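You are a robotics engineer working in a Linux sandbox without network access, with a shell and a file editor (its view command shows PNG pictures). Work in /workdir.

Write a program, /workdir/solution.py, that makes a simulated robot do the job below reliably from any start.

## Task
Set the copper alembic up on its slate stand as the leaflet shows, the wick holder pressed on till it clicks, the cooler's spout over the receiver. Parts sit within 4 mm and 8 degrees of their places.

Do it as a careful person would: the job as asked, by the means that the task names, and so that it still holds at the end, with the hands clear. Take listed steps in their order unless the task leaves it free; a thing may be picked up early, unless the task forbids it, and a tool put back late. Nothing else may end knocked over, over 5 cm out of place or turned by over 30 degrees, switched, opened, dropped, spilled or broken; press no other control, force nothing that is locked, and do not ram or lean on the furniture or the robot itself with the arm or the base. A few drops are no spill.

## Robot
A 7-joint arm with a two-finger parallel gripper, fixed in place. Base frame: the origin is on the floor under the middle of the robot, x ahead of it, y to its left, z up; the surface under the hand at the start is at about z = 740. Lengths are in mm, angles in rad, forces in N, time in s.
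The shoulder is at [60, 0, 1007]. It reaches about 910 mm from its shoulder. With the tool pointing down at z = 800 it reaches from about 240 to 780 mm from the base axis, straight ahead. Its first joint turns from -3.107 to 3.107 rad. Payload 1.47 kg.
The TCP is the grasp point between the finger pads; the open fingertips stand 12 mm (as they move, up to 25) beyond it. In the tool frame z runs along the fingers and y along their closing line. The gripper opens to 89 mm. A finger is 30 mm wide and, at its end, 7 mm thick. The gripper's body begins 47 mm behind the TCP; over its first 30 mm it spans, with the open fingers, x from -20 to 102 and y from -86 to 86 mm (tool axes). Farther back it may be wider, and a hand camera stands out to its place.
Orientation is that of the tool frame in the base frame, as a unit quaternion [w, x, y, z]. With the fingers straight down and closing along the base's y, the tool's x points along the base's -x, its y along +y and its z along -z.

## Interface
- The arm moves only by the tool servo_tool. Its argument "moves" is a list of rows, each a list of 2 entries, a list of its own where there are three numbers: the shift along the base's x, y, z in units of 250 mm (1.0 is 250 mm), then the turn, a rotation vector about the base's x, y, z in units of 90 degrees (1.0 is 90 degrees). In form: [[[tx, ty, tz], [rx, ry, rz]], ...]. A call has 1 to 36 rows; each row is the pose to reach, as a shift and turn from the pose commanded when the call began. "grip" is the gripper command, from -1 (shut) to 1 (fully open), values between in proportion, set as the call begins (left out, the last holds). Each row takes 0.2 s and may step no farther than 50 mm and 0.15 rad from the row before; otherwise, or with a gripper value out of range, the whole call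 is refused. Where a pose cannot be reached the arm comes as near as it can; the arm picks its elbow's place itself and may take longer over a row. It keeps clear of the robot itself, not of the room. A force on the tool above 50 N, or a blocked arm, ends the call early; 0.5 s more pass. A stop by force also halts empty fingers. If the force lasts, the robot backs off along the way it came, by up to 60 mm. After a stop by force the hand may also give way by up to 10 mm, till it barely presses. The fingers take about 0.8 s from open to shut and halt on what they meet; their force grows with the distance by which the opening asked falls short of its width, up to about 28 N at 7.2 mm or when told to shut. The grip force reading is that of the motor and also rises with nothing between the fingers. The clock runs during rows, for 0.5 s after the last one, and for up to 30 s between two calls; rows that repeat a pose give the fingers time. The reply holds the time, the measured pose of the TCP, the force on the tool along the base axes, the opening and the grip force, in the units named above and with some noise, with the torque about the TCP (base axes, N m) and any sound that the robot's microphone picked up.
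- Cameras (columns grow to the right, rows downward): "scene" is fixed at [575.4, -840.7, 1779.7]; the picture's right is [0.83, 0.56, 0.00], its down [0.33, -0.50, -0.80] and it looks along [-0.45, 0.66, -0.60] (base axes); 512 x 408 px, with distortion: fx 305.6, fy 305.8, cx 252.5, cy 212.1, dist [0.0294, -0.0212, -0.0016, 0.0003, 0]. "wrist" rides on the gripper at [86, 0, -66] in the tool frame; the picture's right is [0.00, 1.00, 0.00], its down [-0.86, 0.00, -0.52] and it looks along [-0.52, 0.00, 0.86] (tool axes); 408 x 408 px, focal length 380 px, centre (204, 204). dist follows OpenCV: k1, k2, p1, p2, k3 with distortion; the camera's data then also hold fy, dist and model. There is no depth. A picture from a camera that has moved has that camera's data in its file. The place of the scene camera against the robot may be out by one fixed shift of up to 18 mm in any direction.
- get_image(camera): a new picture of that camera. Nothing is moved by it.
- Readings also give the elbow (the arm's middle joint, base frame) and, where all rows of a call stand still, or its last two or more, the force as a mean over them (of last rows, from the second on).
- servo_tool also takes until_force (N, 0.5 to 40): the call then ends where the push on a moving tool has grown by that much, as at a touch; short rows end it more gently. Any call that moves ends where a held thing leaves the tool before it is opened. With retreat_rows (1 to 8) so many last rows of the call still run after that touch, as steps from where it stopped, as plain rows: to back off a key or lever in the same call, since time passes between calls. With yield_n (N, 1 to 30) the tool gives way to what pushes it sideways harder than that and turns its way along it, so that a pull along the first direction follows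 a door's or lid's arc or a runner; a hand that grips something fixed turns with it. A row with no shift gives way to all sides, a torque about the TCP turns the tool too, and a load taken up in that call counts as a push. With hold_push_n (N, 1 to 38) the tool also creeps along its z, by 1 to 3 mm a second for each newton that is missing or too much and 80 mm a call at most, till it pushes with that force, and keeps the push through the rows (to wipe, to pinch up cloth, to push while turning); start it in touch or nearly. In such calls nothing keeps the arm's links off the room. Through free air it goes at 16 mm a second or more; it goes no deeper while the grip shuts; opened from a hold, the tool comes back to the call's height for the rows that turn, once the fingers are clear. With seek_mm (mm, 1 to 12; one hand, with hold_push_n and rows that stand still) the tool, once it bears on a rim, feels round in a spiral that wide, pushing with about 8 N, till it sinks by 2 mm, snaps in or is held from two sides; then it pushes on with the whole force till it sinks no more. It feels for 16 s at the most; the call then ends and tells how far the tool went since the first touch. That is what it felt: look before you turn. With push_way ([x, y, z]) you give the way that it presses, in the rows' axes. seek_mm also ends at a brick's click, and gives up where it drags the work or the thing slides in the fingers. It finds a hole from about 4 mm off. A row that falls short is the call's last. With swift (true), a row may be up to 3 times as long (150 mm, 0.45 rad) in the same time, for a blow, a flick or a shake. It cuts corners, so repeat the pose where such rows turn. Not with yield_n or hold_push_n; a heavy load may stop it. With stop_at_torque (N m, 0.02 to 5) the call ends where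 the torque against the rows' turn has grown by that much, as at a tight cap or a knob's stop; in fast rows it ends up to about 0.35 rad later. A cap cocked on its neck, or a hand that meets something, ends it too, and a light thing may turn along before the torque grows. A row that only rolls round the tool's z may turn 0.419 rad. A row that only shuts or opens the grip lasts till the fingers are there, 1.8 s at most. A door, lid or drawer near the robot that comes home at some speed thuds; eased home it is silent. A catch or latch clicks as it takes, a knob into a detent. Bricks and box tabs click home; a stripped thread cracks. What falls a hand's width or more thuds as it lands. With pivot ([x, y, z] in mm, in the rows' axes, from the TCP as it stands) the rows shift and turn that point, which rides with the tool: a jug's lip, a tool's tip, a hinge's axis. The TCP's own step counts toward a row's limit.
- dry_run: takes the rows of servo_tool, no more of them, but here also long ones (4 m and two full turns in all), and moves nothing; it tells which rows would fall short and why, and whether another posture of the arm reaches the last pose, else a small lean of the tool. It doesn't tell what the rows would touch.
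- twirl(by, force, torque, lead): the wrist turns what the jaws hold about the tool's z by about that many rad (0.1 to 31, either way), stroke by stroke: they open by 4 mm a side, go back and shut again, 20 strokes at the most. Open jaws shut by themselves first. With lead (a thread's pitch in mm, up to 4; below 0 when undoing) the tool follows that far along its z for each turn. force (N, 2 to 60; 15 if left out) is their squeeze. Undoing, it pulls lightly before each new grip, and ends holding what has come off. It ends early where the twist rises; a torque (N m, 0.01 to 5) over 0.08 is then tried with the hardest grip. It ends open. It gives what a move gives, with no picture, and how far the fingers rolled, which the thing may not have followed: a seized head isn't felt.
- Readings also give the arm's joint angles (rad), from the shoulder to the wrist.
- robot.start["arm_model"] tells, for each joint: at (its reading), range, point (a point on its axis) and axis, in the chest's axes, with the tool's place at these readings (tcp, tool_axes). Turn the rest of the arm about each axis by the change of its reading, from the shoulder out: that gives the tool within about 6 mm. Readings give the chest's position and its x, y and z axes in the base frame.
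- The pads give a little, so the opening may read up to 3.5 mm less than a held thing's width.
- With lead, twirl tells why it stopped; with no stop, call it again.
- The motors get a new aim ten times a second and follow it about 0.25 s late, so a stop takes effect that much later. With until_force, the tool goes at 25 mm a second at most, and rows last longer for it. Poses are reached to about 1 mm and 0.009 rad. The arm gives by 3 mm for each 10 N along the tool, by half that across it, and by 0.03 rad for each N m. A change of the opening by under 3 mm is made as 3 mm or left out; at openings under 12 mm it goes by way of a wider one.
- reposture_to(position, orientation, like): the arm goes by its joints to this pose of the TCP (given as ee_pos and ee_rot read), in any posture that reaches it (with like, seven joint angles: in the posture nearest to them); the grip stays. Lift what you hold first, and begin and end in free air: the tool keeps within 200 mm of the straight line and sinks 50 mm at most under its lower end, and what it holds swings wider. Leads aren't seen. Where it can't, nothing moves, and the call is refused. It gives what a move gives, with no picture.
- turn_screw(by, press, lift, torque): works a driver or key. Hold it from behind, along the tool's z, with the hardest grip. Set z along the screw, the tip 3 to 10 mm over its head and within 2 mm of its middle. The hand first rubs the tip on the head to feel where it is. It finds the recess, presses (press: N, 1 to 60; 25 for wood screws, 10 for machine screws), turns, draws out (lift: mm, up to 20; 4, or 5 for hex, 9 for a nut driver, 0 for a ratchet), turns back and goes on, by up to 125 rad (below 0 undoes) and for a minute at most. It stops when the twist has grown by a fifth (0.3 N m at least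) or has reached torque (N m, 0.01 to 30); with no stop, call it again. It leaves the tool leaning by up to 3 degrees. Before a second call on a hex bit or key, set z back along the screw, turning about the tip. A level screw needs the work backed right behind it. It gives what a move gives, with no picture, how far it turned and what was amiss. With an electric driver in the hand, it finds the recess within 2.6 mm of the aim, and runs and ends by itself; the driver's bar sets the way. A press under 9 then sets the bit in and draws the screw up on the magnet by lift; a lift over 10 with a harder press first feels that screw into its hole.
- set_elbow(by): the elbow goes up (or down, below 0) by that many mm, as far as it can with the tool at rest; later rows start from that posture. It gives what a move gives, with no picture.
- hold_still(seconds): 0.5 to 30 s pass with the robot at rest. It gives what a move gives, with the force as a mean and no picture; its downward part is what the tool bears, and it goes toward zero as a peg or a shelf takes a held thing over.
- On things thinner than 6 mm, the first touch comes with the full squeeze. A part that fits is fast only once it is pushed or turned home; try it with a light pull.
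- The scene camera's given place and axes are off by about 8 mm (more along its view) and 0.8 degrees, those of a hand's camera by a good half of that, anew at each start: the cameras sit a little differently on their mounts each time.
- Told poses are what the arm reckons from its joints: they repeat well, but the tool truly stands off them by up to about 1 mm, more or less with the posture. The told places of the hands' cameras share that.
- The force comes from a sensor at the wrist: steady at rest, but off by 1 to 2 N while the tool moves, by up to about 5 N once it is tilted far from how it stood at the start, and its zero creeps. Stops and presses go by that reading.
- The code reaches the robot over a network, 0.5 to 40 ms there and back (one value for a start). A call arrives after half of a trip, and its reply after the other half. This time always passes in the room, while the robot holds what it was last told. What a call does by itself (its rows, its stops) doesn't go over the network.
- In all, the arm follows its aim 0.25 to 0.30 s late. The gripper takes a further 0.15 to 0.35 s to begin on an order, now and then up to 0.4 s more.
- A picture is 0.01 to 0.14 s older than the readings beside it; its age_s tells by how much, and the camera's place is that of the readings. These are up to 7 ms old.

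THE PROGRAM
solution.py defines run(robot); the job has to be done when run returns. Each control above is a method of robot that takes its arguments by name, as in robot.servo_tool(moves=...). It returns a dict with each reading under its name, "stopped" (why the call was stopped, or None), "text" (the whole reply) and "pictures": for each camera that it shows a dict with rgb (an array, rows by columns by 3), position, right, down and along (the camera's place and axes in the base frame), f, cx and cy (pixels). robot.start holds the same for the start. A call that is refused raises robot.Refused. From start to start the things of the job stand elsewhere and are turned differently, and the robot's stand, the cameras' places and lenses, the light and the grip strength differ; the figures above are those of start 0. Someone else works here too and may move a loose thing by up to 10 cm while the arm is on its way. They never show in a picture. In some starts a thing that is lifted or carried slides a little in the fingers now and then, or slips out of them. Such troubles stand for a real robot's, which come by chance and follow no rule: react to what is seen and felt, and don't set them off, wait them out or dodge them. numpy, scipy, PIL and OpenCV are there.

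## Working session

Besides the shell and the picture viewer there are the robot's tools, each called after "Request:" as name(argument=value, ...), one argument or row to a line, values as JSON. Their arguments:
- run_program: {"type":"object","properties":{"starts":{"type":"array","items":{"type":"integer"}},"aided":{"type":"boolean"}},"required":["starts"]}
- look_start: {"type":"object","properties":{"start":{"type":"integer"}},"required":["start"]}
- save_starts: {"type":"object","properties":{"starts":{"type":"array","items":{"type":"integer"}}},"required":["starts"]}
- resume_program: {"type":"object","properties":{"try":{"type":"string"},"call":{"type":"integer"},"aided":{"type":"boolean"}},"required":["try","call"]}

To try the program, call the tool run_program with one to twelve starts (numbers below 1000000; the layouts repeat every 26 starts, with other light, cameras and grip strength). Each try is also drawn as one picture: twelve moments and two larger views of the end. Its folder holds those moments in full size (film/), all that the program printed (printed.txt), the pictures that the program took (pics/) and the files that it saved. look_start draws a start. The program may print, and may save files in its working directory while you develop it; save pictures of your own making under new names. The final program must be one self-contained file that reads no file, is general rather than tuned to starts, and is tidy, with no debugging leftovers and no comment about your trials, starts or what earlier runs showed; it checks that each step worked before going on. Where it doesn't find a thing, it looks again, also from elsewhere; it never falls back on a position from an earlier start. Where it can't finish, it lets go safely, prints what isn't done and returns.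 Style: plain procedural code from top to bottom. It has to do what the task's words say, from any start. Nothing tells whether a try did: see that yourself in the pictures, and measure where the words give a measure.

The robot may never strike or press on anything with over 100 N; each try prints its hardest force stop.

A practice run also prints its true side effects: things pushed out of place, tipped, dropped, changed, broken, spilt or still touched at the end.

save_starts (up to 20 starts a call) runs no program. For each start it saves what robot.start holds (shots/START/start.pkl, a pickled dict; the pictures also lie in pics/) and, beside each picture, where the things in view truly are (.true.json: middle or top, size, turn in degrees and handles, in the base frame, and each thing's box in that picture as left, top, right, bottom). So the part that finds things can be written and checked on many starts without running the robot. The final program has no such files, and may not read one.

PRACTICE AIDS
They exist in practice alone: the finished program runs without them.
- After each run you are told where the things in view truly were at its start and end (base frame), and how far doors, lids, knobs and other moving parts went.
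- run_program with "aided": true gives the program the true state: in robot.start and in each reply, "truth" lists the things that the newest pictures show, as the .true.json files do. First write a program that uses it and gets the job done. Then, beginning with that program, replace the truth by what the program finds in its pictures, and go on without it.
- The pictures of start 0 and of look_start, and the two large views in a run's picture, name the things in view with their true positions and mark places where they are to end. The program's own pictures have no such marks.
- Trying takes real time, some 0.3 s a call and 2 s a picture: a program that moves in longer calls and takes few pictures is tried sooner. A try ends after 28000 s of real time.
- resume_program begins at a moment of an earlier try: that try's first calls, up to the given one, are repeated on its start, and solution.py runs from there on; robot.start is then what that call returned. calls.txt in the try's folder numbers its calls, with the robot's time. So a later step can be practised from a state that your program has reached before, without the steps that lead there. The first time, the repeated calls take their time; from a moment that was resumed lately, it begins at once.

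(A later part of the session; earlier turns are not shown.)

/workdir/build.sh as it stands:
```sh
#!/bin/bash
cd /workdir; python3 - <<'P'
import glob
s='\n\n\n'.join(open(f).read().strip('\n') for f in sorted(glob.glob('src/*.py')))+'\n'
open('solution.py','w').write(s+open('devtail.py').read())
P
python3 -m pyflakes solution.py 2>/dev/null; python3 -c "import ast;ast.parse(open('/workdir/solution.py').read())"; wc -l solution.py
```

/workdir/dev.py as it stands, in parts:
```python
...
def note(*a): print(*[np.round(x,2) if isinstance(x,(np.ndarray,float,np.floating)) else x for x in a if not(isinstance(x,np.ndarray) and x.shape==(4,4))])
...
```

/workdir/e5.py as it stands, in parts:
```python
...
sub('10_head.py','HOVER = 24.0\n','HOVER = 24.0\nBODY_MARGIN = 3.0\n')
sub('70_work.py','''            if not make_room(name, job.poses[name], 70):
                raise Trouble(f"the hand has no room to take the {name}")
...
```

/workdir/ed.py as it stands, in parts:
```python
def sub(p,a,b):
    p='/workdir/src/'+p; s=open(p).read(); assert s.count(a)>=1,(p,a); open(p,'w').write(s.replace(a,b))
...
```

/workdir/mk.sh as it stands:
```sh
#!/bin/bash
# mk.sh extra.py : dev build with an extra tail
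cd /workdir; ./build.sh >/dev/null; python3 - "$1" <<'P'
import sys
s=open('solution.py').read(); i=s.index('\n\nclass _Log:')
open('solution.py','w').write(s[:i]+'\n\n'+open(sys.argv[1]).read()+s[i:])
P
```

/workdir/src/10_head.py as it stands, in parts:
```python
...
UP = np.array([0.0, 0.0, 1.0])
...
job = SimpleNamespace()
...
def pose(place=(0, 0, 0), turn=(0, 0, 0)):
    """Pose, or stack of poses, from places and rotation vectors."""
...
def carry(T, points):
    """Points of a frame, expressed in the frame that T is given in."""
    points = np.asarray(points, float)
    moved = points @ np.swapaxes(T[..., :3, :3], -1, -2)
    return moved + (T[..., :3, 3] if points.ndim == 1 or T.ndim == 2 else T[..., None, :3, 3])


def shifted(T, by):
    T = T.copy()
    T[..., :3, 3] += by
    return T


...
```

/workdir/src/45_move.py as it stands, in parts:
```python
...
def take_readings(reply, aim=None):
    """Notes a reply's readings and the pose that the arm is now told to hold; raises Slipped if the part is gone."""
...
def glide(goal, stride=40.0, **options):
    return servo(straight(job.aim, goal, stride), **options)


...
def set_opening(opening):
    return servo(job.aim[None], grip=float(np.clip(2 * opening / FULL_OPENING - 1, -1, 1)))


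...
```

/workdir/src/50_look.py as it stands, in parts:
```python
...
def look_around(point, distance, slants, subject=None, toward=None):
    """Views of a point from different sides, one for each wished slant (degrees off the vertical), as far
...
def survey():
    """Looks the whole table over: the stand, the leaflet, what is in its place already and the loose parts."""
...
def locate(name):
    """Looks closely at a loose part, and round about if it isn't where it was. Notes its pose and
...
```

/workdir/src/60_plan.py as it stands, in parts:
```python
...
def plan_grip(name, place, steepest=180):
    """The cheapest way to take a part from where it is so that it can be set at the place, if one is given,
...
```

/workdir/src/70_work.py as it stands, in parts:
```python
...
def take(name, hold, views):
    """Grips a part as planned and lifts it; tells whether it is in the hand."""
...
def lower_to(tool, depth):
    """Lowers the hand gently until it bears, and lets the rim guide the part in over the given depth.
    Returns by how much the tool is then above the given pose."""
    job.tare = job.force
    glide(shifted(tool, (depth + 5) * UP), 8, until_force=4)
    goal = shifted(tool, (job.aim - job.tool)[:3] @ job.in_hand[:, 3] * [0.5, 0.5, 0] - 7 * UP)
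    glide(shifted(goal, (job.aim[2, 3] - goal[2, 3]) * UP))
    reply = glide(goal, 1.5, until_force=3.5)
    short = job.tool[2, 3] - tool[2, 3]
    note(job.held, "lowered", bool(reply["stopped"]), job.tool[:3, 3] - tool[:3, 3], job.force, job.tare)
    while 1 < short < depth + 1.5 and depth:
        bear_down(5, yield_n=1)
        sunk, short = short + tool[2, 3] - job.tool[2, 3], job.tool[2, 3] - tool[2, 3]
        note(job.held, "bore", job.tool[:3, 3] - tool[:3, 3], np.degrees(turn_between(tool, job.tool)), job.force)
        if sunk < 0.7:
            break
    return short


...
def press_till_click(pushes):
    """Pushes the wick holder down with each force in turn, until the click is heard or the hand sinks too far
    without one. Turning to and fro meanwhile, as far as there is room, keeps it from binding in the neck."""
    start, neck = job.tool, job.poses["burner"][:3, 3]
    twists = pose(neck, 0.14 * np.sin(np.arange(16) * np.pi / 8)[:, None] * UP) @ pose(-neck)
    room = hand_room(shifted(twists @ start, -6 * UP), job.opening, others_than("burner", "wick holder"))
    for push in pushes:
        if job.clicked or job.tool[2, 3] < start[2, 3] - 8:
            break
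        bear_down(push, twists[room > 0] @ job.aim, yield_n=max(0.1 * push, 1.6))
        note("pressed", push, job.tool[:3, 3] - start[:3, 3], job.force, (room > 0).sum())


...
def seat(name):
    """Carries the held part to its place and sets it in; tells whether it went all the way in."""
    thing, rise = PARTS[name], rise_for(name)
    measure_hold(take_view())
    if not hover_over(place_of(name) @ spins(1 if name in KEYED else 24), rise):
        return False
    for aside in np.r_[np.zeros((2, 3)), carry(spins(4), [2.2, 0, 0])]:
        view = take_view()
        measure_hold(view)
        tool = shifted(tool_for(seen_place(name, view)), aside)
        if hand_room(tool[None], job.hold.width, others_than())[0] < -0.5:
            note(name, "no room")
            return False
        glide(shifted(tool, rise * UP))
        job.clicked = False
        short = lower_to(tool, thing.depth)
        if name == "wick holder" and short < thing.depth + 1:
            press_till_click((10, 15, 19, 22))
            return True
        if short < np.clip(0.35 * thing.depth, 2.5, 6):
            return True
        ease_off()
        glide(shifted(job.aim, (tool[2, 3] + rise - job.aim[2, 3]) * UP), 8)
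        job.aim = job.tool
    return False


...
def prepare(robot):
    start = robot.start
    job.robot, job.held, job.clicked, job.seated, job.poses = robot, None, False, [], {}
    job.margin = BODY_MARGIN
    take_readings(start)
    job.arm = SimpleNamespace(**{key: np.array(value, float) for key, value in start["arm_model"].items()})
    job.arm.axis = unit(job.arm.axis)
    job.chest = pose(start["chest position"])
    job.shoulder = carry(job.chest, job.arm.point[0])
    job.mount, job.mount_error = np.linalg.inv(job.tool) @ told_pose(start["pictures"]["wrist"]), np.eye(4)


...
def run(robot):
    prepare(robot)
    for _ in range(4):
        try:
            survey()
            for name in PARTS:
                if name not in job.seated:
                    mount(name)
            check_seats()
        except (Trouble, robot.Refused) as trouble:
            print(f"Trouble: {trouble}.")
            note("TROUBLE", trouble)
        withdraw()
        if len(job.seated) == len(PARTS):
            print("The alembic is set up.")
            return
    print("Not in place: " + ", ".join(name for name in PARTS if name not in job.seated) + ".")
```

```bash
cd /workdir; cat src/50_look.py src/60_plan.py
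```

```text
# ---------------------------------------------------------------- looking

def take_view():
    return make_view(job.robot.get_image(camera="wrist")["pictures"]["wrist"])


def look_around(point, distance, slants, subject=None, toward=None):
    """Views of a point from different sides, one for each wished slant (degrees off the vertical), as far
    as the arm can take them. Only the subject may stand in the line of sight."""
    slant, heading, roll, scale = combinations(np.radians([10, 21, 32, 44, 56]), np.arange(12) * np.pi / 6,
                                               np.arange(8) * np.pi / 4, [1, 1.3, 1.7])
    cameras = (pose(point, leaning(slant, heading)) @ pose((scale * distance)[:, None] * UP)
               @ pose(turn=(heading + roll)[:, None] * UP) @ pose(turn=[np.pi, 0, 0]))
    tools = cameras @ np.linalg.inv(job.mount)
    lean = angle_between(tools[:, :3, 2], -UP)
    kept = np.flatnonzero((lean < 1.0) & clear_of_robot(tools))
    q, reached = solve_arm(tools[kept])
    kept, q = kept[reached], q[reached]
    obstacles = others_than()
    room = np.minimum(hand_room(tools[kept], FULL_OPENING, obstacles), load_room(tools[kept], obstacles))
    free = (room > 25) & (arm_room(q, obstacles) > 10)
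    kept, q = kept[free], q[free]
    sight = point + unit(cameras[kept, None, :3, 3] - point) * np.arange(25, 180, 8)[:, None]
    hidden = distance_to(sight, hiders(subject)).min(1, initial=99) < 8 if subject else 0
    cost = 2.5 * (scale[kept] - 1) + 0.6 * lean[kept] + 2.0 * hidden
    if toward is not None:
        cost += 0.5 * (1 - np.cos(heading[kept] - toward))
    views = []
    for wished in np.radians(slants):
        ranking = cost + 2.2 * np.abs(slant[kept] - wished) + 0.08 * np.abs(q - job.q).sum(1)
        for i in np.argsort(ranking)[:5]:
            if travel(tools[kept[i]], q[i]):
                if not job.held and job.opening < FULL_OPENING - 4:
                    set_opening(FULL_OPENING)
                views.append(take_view())
                apart = np.abs(np.angle(np.exp(1j * (heading[kept] - heading[kept[i]]))))
                cost += 2.2 * np.maximum(1 - apart / 1.9, 0) ** 1.5
                break
    if not views:
        raise Trouble("the arm can't bring the camera to where it has to look")
    return views


def sweep_for_stand():
    """Looks over the table, ever farther to both sides of the hand, until the stand is in view."""
    ahead = np.arctan2(*(job.tool[:3, 3] - job.shoulder)[1::-1])
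    for distance, turn in zip(*combinations([560, 430, 690], [0, 0.5, -0.5, 1.0, -1.0, 1.5, -1.5])):
        way = np.array([np.cos(ahead + turn), np.sin(ahead + turn), 0])
        point = job.shoulder * [1, 1, 0] + distance * way + (TABLE_Z + BOARD_THICKNESS) * UP
        views = look_around(point, 560, [21], toward=ahead + turn + np.pi)
        x, y, heading = combinations(*[np.arange(-260, 261, 13)] * 2, np.radians(np.arange(0, 180, 7.5)))
        slate, contrast = find_slab(STAND, pose(point + np.c_[x, y, 0 * x], heading[:, None] * UP), views, -1)
        fits = [fit(STAND, T, views, [4, 4, 8, 0, 0, 0.02]) for T in slate @ spins(2)]
        stand, support = max(fits, key=lambda found: found[1])
        if contrast > 0.4 and support > 0.29:
            return stand
    raise Trouble("the slate stand is nowhere to be seen")


def measure_stand(stand, views, rounds):
    """Fits the stand, the board and the camera's seat on the hand to the views."""
    views = [view for view in views if views_of(stand[:3, 3], [view], 20, 1)]
    stand, = calibrate([(STAND, stand, views, [5, 5, 6, 0, 0, 0.02])], rounds)
    for view in views:
        view.open = open_pixels(view)
    board = fit(BOARD, stand, views, [4, 4, 0, 0, 0, 0.015])[0]
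    job.poses.update(stand=stand, board=board, posts=board)
    return stand


def find_leaflet(views):
    """Notes where the leaflet stands behind the board; tells whether it is seen."""
    u, v, turn = combinations(np.arange(-300, 301, 15), np.arange(130, 341, 12), np.radians(np.arange(-28, 29, 4)))
    poses = (job.poses["board"] @ pose(np.c_[u, v, 0 * u - BOARD_THICKNESS], turn[:, None] * UP)
             @ pose(turn=[LEAFLET_SLOPE, 0, 0]))
    leaflet, contrast = find_slab(LEAFLET, poses, views, 1)
    if contrast > 0.4:
        job.poses["leaflet"] = leaflet
    return contrast > 0.4


def slate_colour(views):
    points = carry(job.poses["stand"], np.stack(combinations(np.arange(-130, 131, 10), [-45, 45], [SLATE]), 1))
    pixels = [project(view, points)[0] for view in views]
    return np.median(np.concatenate([sample(v.rgb, p)[sample(v.open, p) > 0] for v, p in zip(views, pixels)]), 0)


def measure_surroundings(stand, views):
    """From a first guess at the stand's pose: measures the stand and the camera, and finds the leaflet."""
    stand = measure_stand(stand, views, (14, 10, 6, 4, -2, -1.5))
    for along in (0, -150, 150):
        views += look_around(carry(stand, [along, 200, 30]), 560, [32], toward=heading_of(stand) - np.pi / 2)
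        if find_leaflet(views):
            break
    job.table = TABLE_Z + 140
    close = look_around(carry(stand, [-60, 0, 30]), 230, [32, 21, 32])
    close += look_around(carry(stand, [50, 0, 70]), 190, [32, 10, 44])
    stand = measure_stand(stand, views + close, (6, -2, -1.5, -1.2, -1))
    support = fit(STAND, stand, close, np.zeros(6), rounds=())[1]
    note("stand support", support)
    if support < 0.27:
        raise Trouble("what looked like the stand doesn't from close by")


def survey():
    """Looks the whole table over: the stand, the leaflet, what is in its place already and the loose parts."""
    kept = ["stand", "board", "posts", "leaflet", *job.seated] if job.seated else []
    job.poses = {name: T for name, T in job.poses.items() if name in kept}
    job.table = TABLE_Z + (140 if job.seated else 230)
    stand = job.poses["stand"] if job.seated else sweep_for_stand()
    views = []
    for along in (330, 110, -110, -330):
        views += look_around(carry(stand, [along, 15, 15]), 400, [32, 32, 32])
    if not job.seated:
        measure_surroundings(stand, views)
        stand = job.poses["stand"]
    check_seats()
    job.table, job.slate_colour = stand[2, 3] - BOARD_THICKNESS, slate_colour(views)
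    if "pipe" not in job.seated:
        job.poses["pipe"] = fit(PARTS["pipe"], job.poses["posts"] @ PIPE_ON_BOARD, views, [2, 2, 1, 0.02, 0.01, 0.01])[0]
    find_parts([name for name in ROUND_PARTS if name not in job.poses], views, stand[:3, 3], 700)
    due = next((name for name in PARTS if name not in job.seated), None)
    if due and due not in job.poses and check_seat(due):
        job.seated.append(due)
    for along, behind in ((-400, 200), (400, 200), (-200, -130), (200, -130), (-450, -50), (450, -50), (0, 170)):
        missing = [name for name in ROUND_PARTS if name not in job.poses]
        if missing:
            point = carry(stand, [along, behind, 10])
            find_parts(missing, look_around(point, 360, [44, 32, 44]), point, 260)
    note("surveyed", job.seated, [name for name in THINGS if name not in job.poses])


def search_near(name):
    """Looks for a part round about where it was."""
    middle = carry(job.poses[name], PARTS[name].middle)
    find_parts([name], look_around(middle, 340, [32, 44, 32]), middle, 200)
    note(name, "searched", job.poses.get(name))


def locate(name):
    """Looks closely at a loose part, and round about if it isn't where it was. Notes its pose and
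    returns the views."""
    thing = PARTS[name]
    for _ in range(3):
        if name not in job.poses:
            break
        known = job.poses[name]
        middle = carry(known, thing.middle)
        views = look_around(middle, 150 + thing.size, [32, 44, 21] if tilt_of(known) > 1 else [32, 32], name)
        del job.poses[name]
        paint(views)
        if name == "pipe":
            T, merit = judge(name, known, views, [2, 2, 2, 0.03, 0.02, 0.02])
        else:
            offers = [found for found in offers_at(middle, [name], views) if has_room(name, found[2])]
            merit, _, T = max([offer(name, known, views)] + offers, key=lambda found: found[0])
        note(name, "located", merit, T)
        job.poses[name] = T if merit > LIKELY else known
        if merit > LIKELY:
            return views
        if name != "pipe":
            search_near(name)
    raise Trouble(f"the {name} isn't to be found")


def place_of(name):
    """The pose that a part is to have, on its base as that was last seen."""
    thing, stand = PARTS[name], job.poses["stand"]
    if name == "pipe":
        short, long = job.poses["dome"][:3, 3], job.poses["coil"][:3, 3]
        middle = (short + long) / 2 * [1, 1, 0] + (long[2] + thing.place[2]) * UP
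        return pose(middle, np.arctan2(*(long - short)[1::-1]) * UP)
    return pose(job.poses[thing.base][:3, 3], heading_of(stand) * UP) @ pose(thing.place)


def fit_at(name, place, views):
    """A part's pose and edge support, fitted from its place and from poses raised and cocked there."""
    thing, others = PARTS[name], hiders(name)
    spread = np.array([2, 2, 3.5, 0.05, 0.05, 0.08 * (name in KEYED)])
    best = fit(thing, place, views, spread / 3, others, axes=place[:3, :3], rounds=(4, -2, -1.5, -1.2))
    leans = leaning(np.r_[0, 0, [min(6 / thing.size, 0.35)] * 6], np.arange(8) * np.pi / 3)
    raised = min(thing.depth, 12) * np.r_[0, 1, [0.6] * 6]
    for start in place @ pose(raised[:, None] * UP, leans):
        found = fit(thing, start, views, spread, others, axes=place[:3, :3])
        if found[1] > best[1] + 0.015:
            best = found
    return best


def check_seat(name):
    """Looks closely and tells whether a part sits well in its place; notes its pose if it is thereabouts."""
    thing, place = PARTS[name], place_of(name)
    views = look_around(carry(place, thing.middle * (1 if name == "pipe" else 1.6)), 150 + thing.size, [32, 44], name)
    job.poses.pop(name, None)
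    T, support = fit_at(name, place, views)
    off = carry(np.linalg.inv(place), T[:3, 3])
    turned = np.degrees(angle_between(T[:3, 0], place[:3, 0])) if name in KEYED else 0
    note(name, "checked", support, off, tilt_of(T), turned)
    if support < (0.35 if name == "wick holder" and not job.clicked else 0.25):
        return False
    if np.hypot(*off[:2]) > 3.2 or abs(off[2]) > 2.5 or tilt_of(T) > 5 or turned > 5:
        job.poses[name] = T
        return False
    level = pose(T[:3, 3] * [1, 1, 0] + place[2, 3] * UP, heading_of(T) * UP)
    job.poses[name] = fit(thing, level, views, [1, 1, 0.2, 0.003, 0.003, 0.02], hiders(name), rounds=(-1.5, -1))[0]
    return True


def check_seats():
    """Checks again, from the top down, the parts that were in their places. One that bears a well seated part,
    or is shut in by it, can't have left its own place."""
    for name in reversed(PARTS):
        above = [other for other in PARTS if PARTS[other].base == name] + ["pipe"] * (name == "dome")
        if name in job.seated and not {*above} & {*job.seated} and COVERS.get(name) not in job.poses:
            if not check_seat(name):
                job.seated.remove(name)
# ---------------------------------------------------------------- planning grips

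def zone_holds(thing, radius, low, high):
    """Tool poses, in the part's frame, that put the pads on a zone; with what each costs."""
    slant, level, across, deep = combinations(np.radians(np.arange(0, 136, 11.25)), np.linspace(low + 1.5, high - 1.5, 8),
                                              [0, -5, 5, -10, 10], [0, 3, 6, 10, 15])
    tip = fingertip(2 * radius)
    tools = (pose(level[:, None] * UP, (np.pi + slant)[:, None] * [0, 1, 0])
             @ pose(np.c_[across, 0 * deep, deep - tip]))
    heights = np.linspace(low, high, 60)
    x, _, z = np.moveaxis(carry(np.linalg.inv(tools), heights[:, None] * UP), -1, 0)
    on_pads = (np.abs(x) < 14.5) & (z < tip - 0.3) & (z > tip - 27)
    contact = on_pads.mean(1) * (high - low)
    centre = (on_pads * heights).sum(1) / np.maximum(on_pads.sum(1), 1)
    beyond = tip - (on_pads * z).sum(1) / np.maximum(on_pads.sum(1), 1)
    cost = (1.2 * np.maximum(1 - contact / 18, 0) + 0.02 * np.abs(across) + 0.15 * np.maximum(6 - beyond, 0)
            + 0.008 * np.abs(centre - thing.middle[2]) * np.sin(slant))
    cost[(contact < 5.3) | (hand_room(tools @ pose(0.5 * UP), 2 * radius + 2.4, [(thing, pose())], False) < 0.7)] = np.inf
    best = cost.reshape(13, 8, 25).argmin(1)
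    chosen = (np.arange(13)[:, None] * 200 + best * 25 + np.arange(25)).ravel()
    chosen = chosen[np.isfinite(cost[chosen])]
    return tools[chosen], cost[chosen]


@functools.cache
def holds_of(name):
    """The ways to hold a part: the tool's pose in the part's frame, the width between the pads, how much wider
    the fingers stand while they come and go, and a cost."""
    thing, holds = PARTS[name], []
    for radius, low, high in thing.zones:
        tools, costs = zone_holds(thing, radius, low, high)
        tools, costs = np.r_[tools, tools @ spins(2)[1]], np.r_[costs, costs]
        for gape, extra in ((17, 0), (9, 0.5)):
            room = np.min([hand_room(tools @ pose(-back * UP), 2 * radius + gape, [(thing, pose())], False)
                           for back in (0, 14, 30, STANDOFF)], 0)
            holds += [SimpleNamespace(tool=tool, width=2 * radius, gape=gape, cost=cost + extra)
                      for tool, cost in zip(tools[room > 1], costs[room > 1])]
    if name == "pipe":
        for slant, side in zip(*combinations([0, 0.25, -0.25, 0.5, -0.5], [0, 1])):
            tool = pose([5, 0, 97], [0, np.pi + slant, 0]) @ pose((12 - fingertip(9.6)) * UP) @ spins(2)[side]
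            holds.append(SimpleNamespace(tool=tool, width=9.6, gape=20, cost=1.5 * (tool[0, 0] < 0)))
    return holds


def lean_cost(tools):
    return (angle_between(tools[..., :3, 2], -UP) / 0.75) ** 2


def tight_cost(room):
    """What it costs to come so near to things; plans keep a margin that a loaded hand may use up."""
    return np.where(room > (0.1 if job.held else 1.0), 1.2 * np.maximum(1 - room / 8, 0) ** 2, np.inf)


def least_costs(tools, opening, obstacles):
    """For each row of tool poses, about the least that one of them can cost."""
    cost = lean_cost(tools)
    cost[cost > 5] = np.inf
    kept = np.isfinite(cost)
    cost[kept] += tight_cost(hand_room(tools[kept], opening, obstacles, roughly=True))
    return cost.min(1)


def stance_costs(tools, hold, obstacles, rise):
    """For tool poses at which a part is taken or set down: a cost, endless where the hand has no room or the
    arm doesn't reach on the way to and from it; and the joint angles."""
    cost, joints = np.full(len(tools), np.inf), np.zeros((len(tools), 7))
    opened = np.stack([tools @ pose(-back * UP) for back in (0, 14, 30, STANDOFF)])
    raised = np.stack([shifted(tools, share * rise * UP) for share in (0, 0.3, 0.6, 1)])
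    kept = np.flatnonzero((lean_cost(tools) < 5) & clear_of_robot(tools))
    room = np.full(len(tools), np.inf)
    for poses, opening in ((opened[:1], hold.width + hold.gape), (raised, hold.width), (opened[1:], hold.width + hold.gape)):
        room[kept] = np.minimum(room[kept], hand_room(poses[:, kept], opening, obstacles).min(0))
        kept = kept[np.isfinite(tight_cost(room[kept]))]
    if len(kept) == 0:
        return cost, joints
    q, reached = solve_arm(tools[kept])
    for ends in (opened[-1], raised[-1]):
        reached &= solve_arm(ends[kept], q)[1]
    reached &= arm_room(q, obstacles) > 0
    awkward = (np.maximum(0.95 - q[:, 3], 0) + 2 * np.maximum(0.45 - np.abs(q[:, 5]), 0)
               + np.maximum(np.abs(q[:, 6]) - 2.4, 0) + 0.1 * np.abs(q[:, 4]) + 0.02 * np.abs(q[:, 6]))
    total = lean_cost(tools[kept]) + tight_cost(room[kept]) + awkward
    cost[kept], joints[kept] = np.where(reached, total, np.inf), q
    return cost, joints


def turns_of(name):
    """The turns about its axis in which a part may be taken."""
    return spins(1 if name == "pipe" else 24)


def rise_for(name):
    """How far above its place a part is well clear of its socket and of what it shuts in."""
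    return SHUTS_IN.get(name, PARTS[name].depth) + HOVER


def lift_for(name):
    """How far a part is lifted when it is taken: out of its socket, if it may be in one."""
    raised = job.poses[name][2, 3] > job.poses["stand"][2, 3] + SLATE - 4
    return max(45, raised * rise_for(name))


def obstacles_near(point, *left_out):
    return [(thing, T) for thing, T in others_than(*left_out)
            if np.linalg.norm(carry(T, thing.middle) - point) < thing.size + 520]


def plan_grip(name, place, steepest=180):
    """The cheapest way to take a part from where it is so that it can be set at the place, if one is given,
    with the hand at most so many degrees off the part's axis. Returns the hold, turned as it is to be taken,
    with the joint angles and the whole cost; or None."""
    T, turns = job.poses[name], turns_of(name)
    if name not in KEYED:
        T = T @ pose(turn=np.arctan2(T[2, 1], T[2, 0]) * UP)
    here = obstacles_near(T[:3, 3], name)
    there = [] if place is None else obstacles_near(place[:3, 3], name)
    ranked = []
    for width, gape in {(hold.width, hold.gape) for hold in holds_of(name)}:
        holds = [h for h in holds_of(name) if (h.width, h.gape) == (width, gape) and 180 - tilt_of(h.tool) <= steepest]
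        tools = np.reshape([hold.tool for hold in holds], (-1, 1, 4, 4))
        least = least_costs(T @ turns @ tools, width + gape, here)
        if place is not None:
            least += 1.3 * least_costs(place @ turns[::3] @ tools, width, there)
        ranked += [(bound + hold.cost, hold) for bound, hold in zip(least, holds)]
    best, tried = None, []
    for least, hold in sorted(ranked, key=lambda pair: pair[0]):
        if least > (best.cost - 0.2 if best else 12):
            break
        tried.append((hold.width, hold.gape, *hold.tool[:3, 0].round(2)))
        if tried.count(tried[-1]) > (3 if best else 10):
            continue
        tools = T @ turns @ hold.tool
        cost, q = stance_costs(tools, hold, here, lift_for(name))
        cost += hold.cost + 2 * np.abs(tools[:, 2, 1])
        if place is not None and np.isfinite(cost).any():
            setting = 1.3 * stance_costs(place @ turns @ hold.tool, hold, there, rise_for(name))[0]
            cost += setting if name in KEYED else setting.min()
        i = cost.argmin()
        if cost[i] < (best.cost if best else np.inf):
            best = SimpleNamespace(tool=np.linalg.inv(job.poses[name]) @ tools[i], width=hold.width, gape=hold.gape,
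                                   q=q[i], cost=cost[i])
    return best


def choose_grip(name, is_next):
    """A hold for the part, and whether it serves to set it in its place, which only the next part needs.
    Where the hand would have to lean far there, the part is rather stood up on a free spot first."""
    hold = is_next and plan_grip(name, place_of(name), 50)
    if hold:
        return hold, True
    for spot in free_spots(name)[:2] if tilt_of(job.poses[name]) > 5 else ():
        hold = plan_grip(name, pose(spot))
        if hold:
            return hold, False
    hold = is_next and plan_grip(name, place_of(name), 92)
    return (hold, True) if hold else (plan_grip(name, None), False)


def free_spots(name):
    """A few roomy and well reached places on the flat of the board or the table, the best first."""
    size = PARTS[name].size
    u, v = combinations(np.arange(-420, 421, 20), np.arange(-110, 191, 20))
    spots = carry(job.poses["board"], np.c_[u, v, 0 * u])
    spots[:, 2] = ground_under(spots)
    around = ground_under(spots[:, None] + carry(spins(10), [size + 8, 0, 0]))
    things = others_than(name, "board")
    room = np.min([distance_to(spots + height * UP, things, False) for height in (10, 50, 100)], 0) - size
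    reach = np.linalg.norm((spots - job.shoulder)[:, :2], axis=1)
    merit = (np.minimum(room, 90) - 0.25 * np.maximum(np.abs(reach - 540) - 60, 0)
             - 0.15 * np.maximum(MAST[0] + 350 - spots[:, 0], 0))
    merit[(np.ptp(around, axis=1) > 1) | (room < 15)] = -np.inf
    chosen = []
    while len(chosen) < 4 and np.isfinite(merit.max()):
        chosen.append(spots[merit.argmax()])
        merit[np.linalg.norm(spots - chosen[-1], axis=1) < 90] = -np.inf
    return chosen
```

```bash
cd /workdir; cat nt.sh nb.sh; ls runs 2>/dev/null | tail -5; ls; ./nt.sh 029 | grep -v "in hand" | cut -c1-170 | tail -120
```

```text
#!/bin/bash
grep -v 'TEXT \(mean force: [^|]*| \)\?joints allow[^|]*$' runs/$1/notes.txt | sed 's/stopped in row \([0-9]*\):.*tool got/row\1/; s/joints allow a turn[^|]*//; s/ [0-9]*s / /'
#!/bin/bash
# brief notes: only what is unusual
/workdir/nt.sh $1 | python3 -c "
import sys,re
for l in sys.stdin:
    l=l.rstrip(); n=[float(x) for x in re.findall(r'-?\d+\.?\d*',l)]
    if ' in hand ' in l and n[1]>.28 and max(map(abs,n[2:]))<.8: continue
    if ' base seen ' in l and n[1]>.25 and max(map(abs,n[2:]))<.9: continue
    if ' gripped ' in l and abs(n[1]-n[2])<1.3: continue
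    if ' before the grip ' in l and n[1]>.3 and n[2]<n[1]+.03: continue
    if ' located ' in l and n[1]>.85 and n[-1]<1: continue
    if ' lowered ' in l and n[3]<1.6 and 'True' in l: continue
    if ' checked ' in l and n[1]>.28 and max(map(abs,n[2:5]))<1.6 and n[5]<2 and n[6]<3: continue
    if ' plan True ' in l and n[7]>160 and n[-1]>160: continue
    if 'heard: snap' in l and 'thud' not in l: continue
    print(l[:170])
"
029_start30
029_start37
029_start39
029_start41
029_start7
acc.py
base.py
build.sh
calls.py
collect_body.py
crops.py
dev.py
devtail.py
e1.py
e2.py
e3.py
e4.py
e5.py
e6.py
ed.py
fs1.py
gt.py
mk.sh
mosaic.py
nb.sh
nt.sh
pic.py
pics
runs
shapefit.py
shots
show.py
solution.py
src
start0
t1.py
t2.py
t3.py
t4.py
t5.py
t6.py
t7.py
tab.py
testfind.py
v
x1.py
x_holder.py
x_res.py
z.pygrep: runs/029/notes.txt: No such file or directory
```

```bash
cd /workdir; ls runs | tail -40 | tr '\n' ' '; for s in 7 37; do echo == $s; ./nt.sh 029_start$s | cut -c1-170 | tail -32; done
```

```text
015_start25 015_start9 016_start1 016_start14 016_start2 016_start21 016_start5 016_start8 017_start2 018_start2 019_start1 019_start2 019_start21 019_start24 019_start6 019_start7 020_start29 020_start30 020_start36 020_start37 020_start38 020_start39 020_start41 021_start30 021_start36 021_start37 021_start39 022_start36 023_start36 024_start36 025_start36 026_start36 027_start36 028_start36 029_start2 029_start30 029_start37 029_start39 029_start41 029_start7 == 7
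42 stand support 0.42
42 surveyed [] []
48 burner located 0.77 <[430.3 101.3 749.5] t31.6>
48 burner plan True 2.02 22 17 <[414.5 85.2 793.2] t159.6> <[2.67 2.56 49.1] t168.7>
51 burner before the grip 0.33 0.33 <[430.3 101.4 749.4] t31.6>
54 burner gripped 21.6 22 [0.00 -0.40 0.10]
56 burner in hand 0.29 [0.04 -0.12 0.16] [-0.01 -0.04 0.00]
58 burner in hand 0.31 [-0.24 -0.11 -0.09] [-0.00 -0.03 0.00]
58 burner base seen 0.42 [-0.60 -0.38 0.01]
62 burner lowered True [0.33 0.27 1.44] [0.00 -0.10 0.10] [-0.20 0.00 -0.70]
63 burner bore [0.33 0.17 1.44] [0.22 -0.06 0.00] [0.30 1.20 3.00]
72 burner checked 0.34 [-0.45 -0.79 1.12] 0.09 0
76 wick holder located 1.15 <[397.0 369.5 752.8] t0.0>
76 wick holder plan True 2.24 22 17 <[397.0 369.5 786.2] t168.8> <[-0.03 0.01 33.5] t168.7>
79 wick holder before the grip 0.41 0.41 <[397.0 369.4 752.7] t0.0>
82 wick holder gripped 21.6 22 [-0.10 -0.20 -0.20]
84 wick holder in hand 0.44 [0.44 -0.18 0.40] [-0.00 -0.00 -0.00]
87 wick holder in hand 0.45 [0.09 -0.03 0.14] [-0.01 -0.01 0.00]
87 wick holder base seen 0.34 [-0.69 -0.04 0.01]
91 wick holder lowered True [0.75 0.10 8.2] [0.00 -0.10 0.50] [0.10 0.00 -0.30]
94 wick holder in hand 0.45 [-0.02 0.01 0.05] [-0.01 -0.00 0.00]
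94 wick holder base seen 0.35 [-1.16 0.65 0.02]
98 wick holder lowered True [1.30 -0.18 8.4] [0.40 0.10 0.50] [0.20 0.30 -0.60]
101 wick holder in hand 0.46 [-0.02 -0.00 0.05] [-0.01 -0.00 0.00]
101 wick holder base seen 0.36 [-0.93 1.06 0.02]
105 wick holder lowered True [0.05 0.42 7.6] [-0.50 0.10 1.60] [-0.10 0.00 -0.40]
106 wick holder bore [0.05 0.52 6.9] [0.16 -0.24 -0.03] [0.10 0.20 3.80]
107 pressed 10 [0.30 0.00 -0.50] [-0.70 -0.70 8.4] 16
108 pressed 15 [0.30 -0.60 -2.80] [0.20 -1.20 14.5] 16
109 TEXT heard: snap
109 pressed 19 [0.10 0.10 -6.6] [-0.90 -0.30 18.6] 16
118 wick holder checked 0.45 [0.03 1.61 0.90] 0.46 0
== 37
44 stand support 0.43
44 surveyed [] []
50 burner located 0.85 <[467.6 202.0 749.3] t27.0>
50 burner plan True 1.84 22 17 <[453.9 188.7 794.7] t164.2> <[2.69 2.54 49.1] t168.7>
53 burner before the grip 0.37 0.37 <[467.7 202.3 749.2] t27.6>
56 burner gripped 21.1 22 [-0.10 -0.50 0.10]
58 burner in hand 0.31 [-0.33 -0.13 -0.11] [0.02 -0.05 -0.00]
61 burner in hand 0.33 [-0.10 0.02 0.07] [0.02 -0.01 -0.00]
61 burner base seen 0.44 [0.02 0.09 0.00]
65 burner lowered True [0.22 0.21 1.12] [-0.10 0.40 0.10] [-0.30 0.00 -0.30]
66 burner bore [0.12 0.31 1.02] [0.10 -0.15 -0.04] [-0.70 0.60 4.10]
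75 burner checked 0.36 [0.28 -0.70 0.73] 0.16 0
79 wick holder located 1.10 <[420.5 645.2 752.3] t0.0>
79 wick holder plan True 2.25 22 17 <[420.5 645.3 785.8] t168.8> <[0.02 0.03 33.5] t168.7>
82 wick holder before the grip 0.46 0.46 <[420.5 645.2 752.3] t0.0>
85 wick holder gripped 22.1 22 [-0.20 0.10 0.00]
87 wick holder in hand 0.48 [-0.05 0.03 -0.01] [0.00 -0.01 0.00]
89 wick holder in hand 0.48 [-0.00 0.02 0.07] [0.00 0.01 0.00]
89 wick holder base seen 0.37 [-0.24 0.12 0.00]
93 wick holder lowered True [0.30 0.66 7.3] [0.00 -0.20 0.80] [-0.20 0.00 -0.30]
94 wick holder bore [0.30 0.86 6.4] [0.43 -0.32 -0.01] [-0.60 -1.00 5.4]
95 wick holder bore [0.40 0.86 6.3] [0.43 -0.32 -0.01] [0.00 -0.50 4.00]
96 pressed 10 [0.70 0.60 -0.80] [-1.40 -1.20 10.8] 16
97 pressed 15 [0.50 0.50 -3.10] [0.30 0.30 13.3] 16
98 TEXT heard: snap
98 pressed 19 [1.00 1.10 -8.1] [-0.70 -1.20 18.5] 16
107 wick holder checked 0.47 [-0.53 2.63 0.14] 0.13 0
```

```bash
cd /workdir; cat ed.py x_res.py x_holder.py dev.py; for s in 29 30 38 41; do echo == $s; ./nt.sh 020_start$s | grep -a pipe | cut -c1-170; done; tail -3 runs/020_start29/calls.txt | cut -c1-200; du -sh runs; df -h /workdir | tail -1
```

```text
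def sub(p,a,b):
    p='/workdir/src/'+p; s=open(p).read(); assert s.count(a)>=1,(p,a); open(p,'w').write(s.replace(a,b))
def redo(p,name,new):
    import re
    p='/workdir/src/'+p; s=open(p).read()
    m=re.search(r'^(@functools.cache\n)?def '+name+r'\(.*?(?=^\S|\Z)'.replace('.*?','[^\n]*\n.*?'),s,re.S|re.M); assert m,(p,name)
    open(p,'w').write((s[:m.start()]+(new.strip('\n')+'\n\n\n' if new.strip() else '')+s[m.end():]).rstrip('\n')+'\n')
def resume(robot, run, call):
    import pickle
    L = pickle.load(open('/workdir/runs/%s/log.pkl' % run, 'rb'))
    real = robot.start
    robot.start = L[0][2]; prepare(robot); robot.start = real
    robot.log[0] = ('start', {}, L[0][2])
    for k, v in L[call + 1][2]['state'].items(): setattr(job, k, v)
    held, job.held = job.held, None
    take_readings([r for n, k, r in L[:call + 1] if 'ee_rot' in r][-1]); job.held = held; job.tare = job.force
    if held: job.grip_width = job.opening
def run(robot):
    prepare(robot); survey(); mount("burner"); mount("wick holder")
import pickle,glob,time,sys,re
def _src(pat): return ''.join(open(f).read() for f in sorted(glob.glob('/workdir/src/'+pat)))
exec(compile(_src('*.py'),'all','exec'))
def load(run,only=None):
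    L=job.log=pickle.load(open(f'/workdir/runs/{run}/log.pkl','rb')); d=L[0][2]
    job.arm=SimpleNamespace(**{k:np.array(v,float) for k,v in d['arm_model'].items()}); job.arm.axis=unit(job.arm.axis)
    job.chest=pose(d['chest position']); job.shoulder=carry(job.chest,job.arm.point[0])
    job.held=None; job.margin=3; job.clicked=False; job.seated=[]; take_readings(d); job.mount_error=np.eye(4)
    job.mount=np.linalg.inv(job.tool)@told_pose(d['pictures']['wrist'])
    V=[];T={}
    for i,(n,k,r) in enumerate(L):
        if 'ee_pos' in r: take_readings(r)
        for t in r.get('truth',[]):
            if 'size' in t: T.setdefault(t['name'].split()[-1],t)
        if n=='get_image' and 'wrist' in r['pictures'] and (only is None or only(i)):
            job.mount_error=r.get('state',{}).get('mount_error',np.eye(4)); v=make_view(r['pictures']['wrist']); v.state=r.get('state'); v.name=r.get('name'); v.truth={t['name'].split()[-1]:t for t in r.get('truth',[])}; v.call=i; V.append(v)
    return V,T
def remask(V):
    for v in V: v.open=open_pixels(v)
def overlay(view,things,centre=None,half=None,size=500,dots=True):
    if centre is None: u,s=np.array([203.5,203.5]),204
    else: u,z=project(view,np.array(centre,float)); s=half*view.f/z
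    k=size/(2*s); M=np.array([[1/k,0,u[0]-s],[0,1/k,u[1]-s]])
    im=cv2.warpAffine((view.rgb[:,:,::-1]**0.75*255).astype('u1'),M,(size,size),flags=cv2.INTER_CUBIC|cv2.WARP_INVERSE_MAP)
    for m,T in things:
        e=edge_evidence(m,T,view,(),2,3000)
        for p in (e.pixels-u+s)*k: cv2.circle(im,(int(p[0]*8),int(p[1]*8)),8,(255,255,0),-1,cv2.LINE_AA,3)
    return im
def grid(ims,n,path='/workdir/v/a.png'):
    ims=list(ims); ims+=[ims[0]*0]*(-len(ims)%n); cv2.imwrite(path,np.vstack([np.hstack(ims[i:i+n]) for i in range(0,len(ims),n)]))
def mk(*pieces,middle=(0,0,0)): return SimpleNamespace(pieces=list(pieces),middle=np.array(middle,float))
np.set_printoptions(precision=2,suppress=True,linewidth=170)
def accumulate(views,T,rmax,z0,z1,step=0.25,n=72,sector=None):
    r,z=np.meshgrid(np.arange(0.5,rmax,step),np.arange(z1,z0,-step))
    a=np.arange(n)*2*np.pi/n
    if sector: a=np.linspace(*sector,n)
    tot=np.zeros(r.shape);cnt=np.zeros(r.shape)
    for v in views:
        for t in a:
            P=carry(T,np.stack([r*np.cos(t),r*np.sin(t),z],-1).reshape(-1,3)); w=T[:3,:3]@[-np.sin(t),np.cos(t),0]
            p,_=project(v,P); p2,_=project(v,P+0.1*w); d=unit(p2-p).astype('f4')
            ok=sample(v.open,p)>0
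            ax,dn=sample(v.across,p),sample(v.downward,p)
            c=np.linalg.norm(ax*d[:,1:]-dn*d[:,:1],axis=1); l=np.linalg.norm(ax*d[:,:1]+dn*d[:,1:],axis=1)
            s=np.maximum(c-1.0*l,0); s=s/(s+0.06)
            tot+=(s*ok).reshape(r.shape);cnt+=ok.reshape(r.shape)
    return tot/(cnt+1)
def show_acc(A,rmax,z0,z1,step=0.25,k=3,outline=None,g=1.5):
    im=cv2.resize((np.clip(A/A.max(),0,1)**g*255).astype('u1'),None,fx=k,fy=k,interpolation=cv2.INTER_CUBIC)
    im=cv2.applyColorMap(im,cv2.COLORMAP_INFERNO)
    X=lambda r:int(((r-0.5)/step+0.5)*k); Y=lambda z:int(((z1-z)/step+0.5)*k)
    o=im.copy()
    for r in range(5,int(rmax),5): cv2.line(o,(X(r),0),(X(r),5000),(255,255,255),1)
    for z in range(int(np.ceil(z0/5)*5),int(z1),5): cv2.line(o,(0,Y(z)),(5000,Y(z)),(255,255,255),1)
    im=cv2.addWeighted(im,.75,o,.25,0)
    for r in range(5,int(rmax),5): cv2.putText(im,str(r),(X(r)-8,12),0,.4,(255,255,255))
    for z in range(int(np.ceil(z0/5)*5),int(z1),5): cv2.putText(im,str(z),(0,Y(z)+4),0,.4,(255,255,255))
    for ol in outline or []:
        cv2.polylines(im,[np.array([(X(r),Y(z)) for r,z in ol])],False,(255,255,0),1,cv2.LINE_AA)
    return im
def peaks(A,z1,step=0.25,n=8):
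    m=(A==ndimage.maximum_filter(A,5)); i,j=np.nonzero(m); o=np.argsort(-A[i,j])[:n]
    return [(float(0.5+j[k]*step),float(z1-i[k]*step),round(float(A[i[k],j[k]]),2)) for k in o]
def hcat(ims,path='/workdir/v/a.png'):
    h=max(i.shape[0] for i in ims); cv2.imwrite(path,np.hstack([np.pad(i,((0,h-i.shape[0]),(0,4),(0,0))) for i in ims]))
def shape_gain(build,P,pts_local,gain_local):
    m=build(**P); cols=[]
    best=np.full(len(pts_local),1e9); info=np.zeros((len(pts_local),3))
    for k,s in enumerate(m.pieces):
        if s.kind=='turned':
            l=pts_local-s.at; rz=np.c_[np.hypot(l[:,0],l[:,1]),l[:,2]]
            for i in range(len(s.corners)-1):
                a,b=s.corners[i],s.corners[i+1]; t=np.clip((rz-a)@(b-a)/((b-a)@(b-a)),0,1); d=np.linalg.norm(rz-a-t[:,None]*(b-a),axis=1)
                u=d<best-1e-6; best[u]=d[u]; info[u]=np.c_[0*t+k,0*t+i,t][u]
        elif s.kind=='slab':
            d=np.sort(np.minimum(abs(pts_local-s.low),abs(pts_local-s.high)),1)[:,1]; u=d<best-1e-6; best[u]=d[u]; info[u]=[k,0,0]
        else:
            D=np.linalg.norm(pts_local[:,None]-s.centres,axis=2); d=abs(D.min(1)-s.radius); u=d<best-1e-6; best[u]=d[u]; info[u]=np.c_[0*d+k,0*d,D.argmin(1)/(len(s.centres)-1)][u]
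    for key in P:
        m2=build(**{**P,key:P[key]+0.01}); d=np.zeros_like(pts_local)
        for k,(s,s2) in enumerate(zip(m.pieces,m2.pieces)):
            u=info[:,0]==k; p=pts_local[u]
            if s.kind=='turned':
                i=info[u,1].astype(int); t=info[u,2:]; dc=s2.corners-s.corners; e=dc[i]*(1-t)+dc[i+1]*t
                d[u]=unit((p-s.at)*[1,1,0])*e[:,:1]+UP*e[:,1:]+(s2.at-s.at)
            elif s.kind=='slab':
                d[u]=(abs(p-s.low)<.01)*(s2.low-s.low)+(abs(p-s.high)<.01)*(s2.high-s.high)
            else:
                if len(s.centres)!=len(s2.centres): continue
                i=np.rint(info[u,2]*(len(s.centres)-1)).astype(int)
                d[u]=s2.centres[i]-s.centres[i]+unit(p-s.centres[i])*(s2.radius-s.radius)
        cols.append((d*gain_local).sum(1)/0.01)
    return np.stack(cols,1)
def fit_shape(build,P,sets,free_mount=False,pose_spread=(4,4,1e-3,1e-4,1e-4,.02),widths=(2,1.5,1.2,1,1,.8),pspread=1.0):
    """sets: list of [T,views,mount_error,(pose_spread)]"""
    P=dict(P); P0=dict(P); n=len(P)
    for w in widths:
        m=build(**P); St=[];G=[]
        for j,S in enumerate(sets):
            T,views=S[:2]; job.mount_error=S[2]
            for v in views:
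                e=edge_evidence(m,T,v,(),4,2000); c=camera_of(v)
                if len(e.points)==0: continue
                g=np.zeros((len(e.points),n+12*len(sets)))
                g[:,:n]=shape_gain(build,P,carry(np.linalg.inv(T),e.points),e.gain@T[:3,:3])
                g[:,n+12*j:n+12*j+6]=rigid_gain(e,T[:3,3])
                g[:,n+12*j+6:n+12*j+12]=-rigid_gain(e,c[:3,3])@np.kron(np.eye(2),c[:3,:3])
                St.append(e.strength);G.append(g)
        St=np.concatenate(St);G=np.concatenate(G)
        sp=np.r_[[pspread]*n,np.concatenate([np.r_[S[3] if len(S)>3 else pose_spread,([4]*3+[.008]*3) if free_mount else [1e-5]*6] for S in sets])]
        home=np.zeros(len(sp)); home[:n]=[P0[k]-P[k] for k in P]
        st=least_squares(St,G,sp,home,w)
        for k,key in enumerate(P): P[key]+=st[k]
        for j,S in enumerate(sets):
            s=st[n+12*j:n+12*j+12]; S[0]=nudged(S[0],s[:6],S[0][:3,3]); S[2]=S[2]@pose(s[6:9],s[9:])
    print('support',round(edge_support(St),3),{k:round(float(v),2) for k,v in P.items()})
    return P
def setup(run):
    g=pickle.load(open('/workdir/v/gt.pkl','rb'))[run]
    V,T=load(run); job.mount_error=g['me']; remask(V); S=g['stand']; job.table=S[2,3]-12
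    job.poses={'stand':S,'board':S,'posts':S,'pipe':g['pipe'],'leaflet':g['leaflet']}
    P=carry(S,np.stack(combinations(np.arange(-130,131,10),[-45,45],[SLATE]),1))
    job.slate_colour=np.median(np.concatenate([sample(v.rgb,project(v,P)[0])[sample(v.open,project(v,P)[0])>0] for v in V if v.name=='stand']),0)
    return V,T,g
def colour_view(v):
    c=np.maximum(colour_maps(v).astype('f4'),0)@np.array([[1,.3,0],[1,1,0],[1,0,1],[0,.4,1],[.5,.5,.5]],'f4')
    return SimpleNamespace(**{**v.__dict__,'rgb':c.clip(0,1)})
def note(*a): print(*[np.round(x,2) if isinstance(x,(np.ndarray,float,np.floating)) else x for x in a if not(isinstance(x,np.ndarray) and x.shape==(4,4))])
def restore(run,call):
    """job as it was just before the given call"""
    V,T=load(run,lambda i:call-12<=i<call); L=job.log
    job.held=None
    for n,k,r in L[:call]:
        if 'ee_pos' in r: take_readings(r)
    s=L[min(call,len(L)-1)][2].get('state') or L[call-1][2]['state']
    for k,v in s.items(): setattr(job,k,v)
    return V
== 29
391 pipe located 0.98 <[579.7 375.2 756.8] t0.0>
391 pipe plan True 0.06 9.6 20 <[583.3 371.7 866.7] t180.0> <[5.0 0.00 109.8] t180.0>
394 pipe before the grip 0.41 0.41 <[579.7 375.2 756.8] t0.0>
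397 pipe gripped 10.0 9.6 [-0.70 -0.80 0.20]
399 pipe in hand 0.38 [0.11 0.06 -0.00] [-0.07 0.03 0.07]
402 pipe in hand 0.35 [0.05 0.04 0.01] [0.04 0.02 -0.03]
402 pipe base seen 0.41 [0.07 -0.07 0.00]
406 pipe lowered True [-0.30 0.60 -0.24] [-0.60 -0.90 0.60] [-0.60 -0.60 -0.40]
414 pipe checked 0.41 [-0.70 0.49 -0.90] 0.37 0.32
418 pipe checked 0.38 [-0.41 0.41 -0.96] 0.22 0.19
== 30
351 pipe located 1.04 <[544.4 339.9 754.5] t0.1>
351 pipe plan True 0.06 9.6 20 <[547.8 336.5 864.4] t179.9> <[5.0 0.00 109.8] t180.0>
354 pipe before the grip 0.41 0.41 <[544.4 339.9 754.5] t0.1>
357 pipe gripped 10.0 9.6 [0.10 0.60 0.00]
359 pipe in hand 0.33 [-0.13 -0.21 -0.04] [-0.00 -0.04 0.02]
362 pipe in hand 0.35 [-0.13 0.05 -0.01] [0.05 -0.03 -0.08]
362 pipe base seen 0.44 [0.14 0.07 -0.00]
366 pipe lowered True [0.33 0.28 -0.33] [0.20 0.30 0.10] [0.20 0.50 -0.70]
374 pipe checked 0.40 [0.12 0.59 -0.42] 0.08 0.08
378 pipe checked 0.37 [-0.62 0.55 -0.58] 0.50 0.50
== 38
336 pipe located 0.90 <[509.3 445.3 753.0] t0.3>
336 pipe plan True 0.08 9.6 20 <[512.2 441.8 862.8] t179.7> <[5.00 0.00 109.8] t180.0>
339 pipe before the grip 0.38 0.38 <[509.3 445.3 753.0] t0.3>
342 pipe gripped 10.0 9.6 [-0.80 0.60 -0.30]
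344 pipe in hand 0.38 [-0.37 0.06 -0.09] [0.21 -0.11 0.02]
347 pipe in hand 0.37 [-0.02 -0.20 0.00] [-0.06 0.00 0.01]
347 pipe base seen 0.41 [-0.07 -0.03 0.00]
351 pipe lowered True [0.14 0.57 -1.04] [-0.40 0.50 0.10] [-0.30 0.40 -0.80]
359 pipe checked 0.36 [-0.07 0.56 0.04] 0.26 0.33
363 pipe checked 0.35 [-0.53 0.10 -0.17] 0.23 0.19
== 41
539 pipe located 0.77 <[509.8 445.7 754.8] t0.4>
539 pipe plan True 0.08 9.6 20 <[512.5 442.1 864.7] t179.6> <[5.0 0.00 109.8] t180.0>
542 pipe before the grip 0.38 0.38 <[509.8 445.7 754.8] t0.4>
545 pipe gripped 9.9 9.6 [0.00 0.20 0.60]
547 pipe in hand 0.34 [0.00 -0.39 -0.00] [0.03 0.00 -0.01]
550 pipe in hand 0.32 [-0.08 0.05 -0.00] [0.02 -0.02 -0.03]
550 pipe base seen 0.41 [-0.28 0.04 0.00]
554 pipe lowered True [0.03 0.35 -0.92] [-0.10 0.50 0.70] [0.10 0.20 -0.20]
562 pipe checked 0.35 [-0.16 0.46 -0.32] 0.27 0.21
566 pipe checked 0.33 [-0.42 0.40 -0.76] 0.41 0.39
428 647.2 s reposture_to
429 648.8 s reposture_to
430 648.8 s get_image
3.8G	runs
/dev/vda        252G  5.3G   76G   7% /
```

```bash
cd /workdir; cat > e7.py <<'P'
exec(open('ed.py').read())
sub('70_work.py','while 1 < short < depth + 1.5 and depth:','while 1 < short < depth + 3 and depth:')
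sub('70_work.py','short < thing.depth + 1:','short < thing.depth + 2.5:')
sub('70_work.py','twists[room > 0] @ job.aim','twists[room > min(room[0], 0) - 0.01] @ job.aim')
sub('70_work.py','''    take_readings(start)
''','''    take_readings(start)
    job.tare = job.force
''')
sub('50_look.py','np.hypot(*off[:2]) > 3.2','np.hypot(*off[:2]) > 4')
sub('70_work.py','for _ in range(4):\n        try:','for _ in range(8):\n        try:')
P
python3 e7.py; ./build.sh; cat pic.py show.py z.py
```

```text
1911 solution.py
exec(open('dev.py').read())
V,T=load(sys.argv[1]); ims=[]
for v in V[int(sys.argv[2]):int(sys.argv[3])]:
    b=v.state['poses']['burner']; job.mount_error=v.state['mount_error']
    im=overlay(v,[(PARTS['burner'],b)][:0],carry(b,[0,0,38]),30,400); cv2.putText(im,str(v.call),(5,20),0,.7,(0,0,255),2); ims.append(im)
grid(ims,3)
# show.py run call... : pictures with the state as it was after the following call
exec(open('/workdir/dev.py').read())
C=list(map(int,sys.argv[2:])); V,T=load(sys.argv[1],lambda i:any(c<=i<c+8 for c in C)); W={v.call:v for v in V}; ims=[]
for c in map(int,sys.argv[2:]):
    v=W[min(k for k in W if k>=c)]; s=next((r['state'] for n,k,r in job.log[v.call+1:] if 'state' in r),v.state); job.mount_error=s['mount_error']
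    th=[(THINGS[n],X) for n,X in s['poses'].items() if n not in('board','leaflet')]+([(PARTS[s['held']],v.tool@s['in_hand'])] if s['held'] else [])
    im=overlay(v,[],size=600); k=600/408
    for m,X in th:
        e=edge_evidence(m,X,v,[o for o in th if o[0] is not m],2,500)
        for p in (e.pixels+.5)*k: cv2.circle(im,(int(p[0]*8),int(p[1]*8)),7,(255,255,0),-1,cv2.LINE_AA,3)
    cv2.putText(im,str(v.call),(5,20),0,.7,(0,0,255),2); ims.append(im)
grid(ims,min(3,len(ims)))
# z.py run half name call... : zoomed pictures round a thing's place
exec(open('/workdir/dev.py').read())
run,half,name=sys.argv[1],float(sys.argv[2]),sys.argv[3].replace('_',' ')
C=list(map(int,sys.argv[4:])); V,T=load(run,lambda i:any(c<=i<c+8 for c in C)); W={v.call:v for v in V}; ims=[]
for c in C:
    v=W[min(k for k in W if k>=c)]; s=next((r['state'] for n,k,r in job.log[v.call+1:] if 'state' in r),v.state); job.mount_error=s['mount_error']
    X=v.tool@s['in_hand'] if s['held']==name else s['poses'].get(name,v.state['poses'].get(name))
    if X is None: job.poses=s['poses']; X=place_of(name)
    im=overlay(v,[(THINGS[name],X)],carry(X,THINGS[name].middle),half,400)
    cv2.putText(im,str(v.call),(5,20),0,.7,(0,0,255),2); ims.append(im)
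grid(ims,min(4,len(ims)))
```

```bash
cd /workdir; cat > x_pipe.py <<'P'
def run(robot):
    prepare(robot); survey()
    rnd = np.random.default_rng(int(abs(robot.start["ee_pos"][0]) * 10))
    views = locate("pipe")
    hold = plan_grip("pipe", None)
    assert take("pipe", hold, views)
    up, toward = rnd.choice([0, 0, 40, 100]), rnd.uniform(0, 0.3)
    stand = job.poses["stand"]
    glide(shifted(job.aim, up * UP - toward * up * stand[:3, 1] + rnd.normal(size=3) * [2, 2, 0]) @ pose(turn=rnd.normal(size=3) * 0.03))
    note("drop", up, toward)
    job.held = None
    set_opening(16)
    robot.hold_still(seconds=2)
    job.table += 140
    for along in (330, 110, -110, -330):
        look_around(carry(stand, [along, 15, 15]), 400, [32, 32, 32])
    look_around(carry(stand, [5, 95, 20]), 340, [32, 44, 32])
P
./mk.sh x_pipe.py
```

```text
(no output)
```

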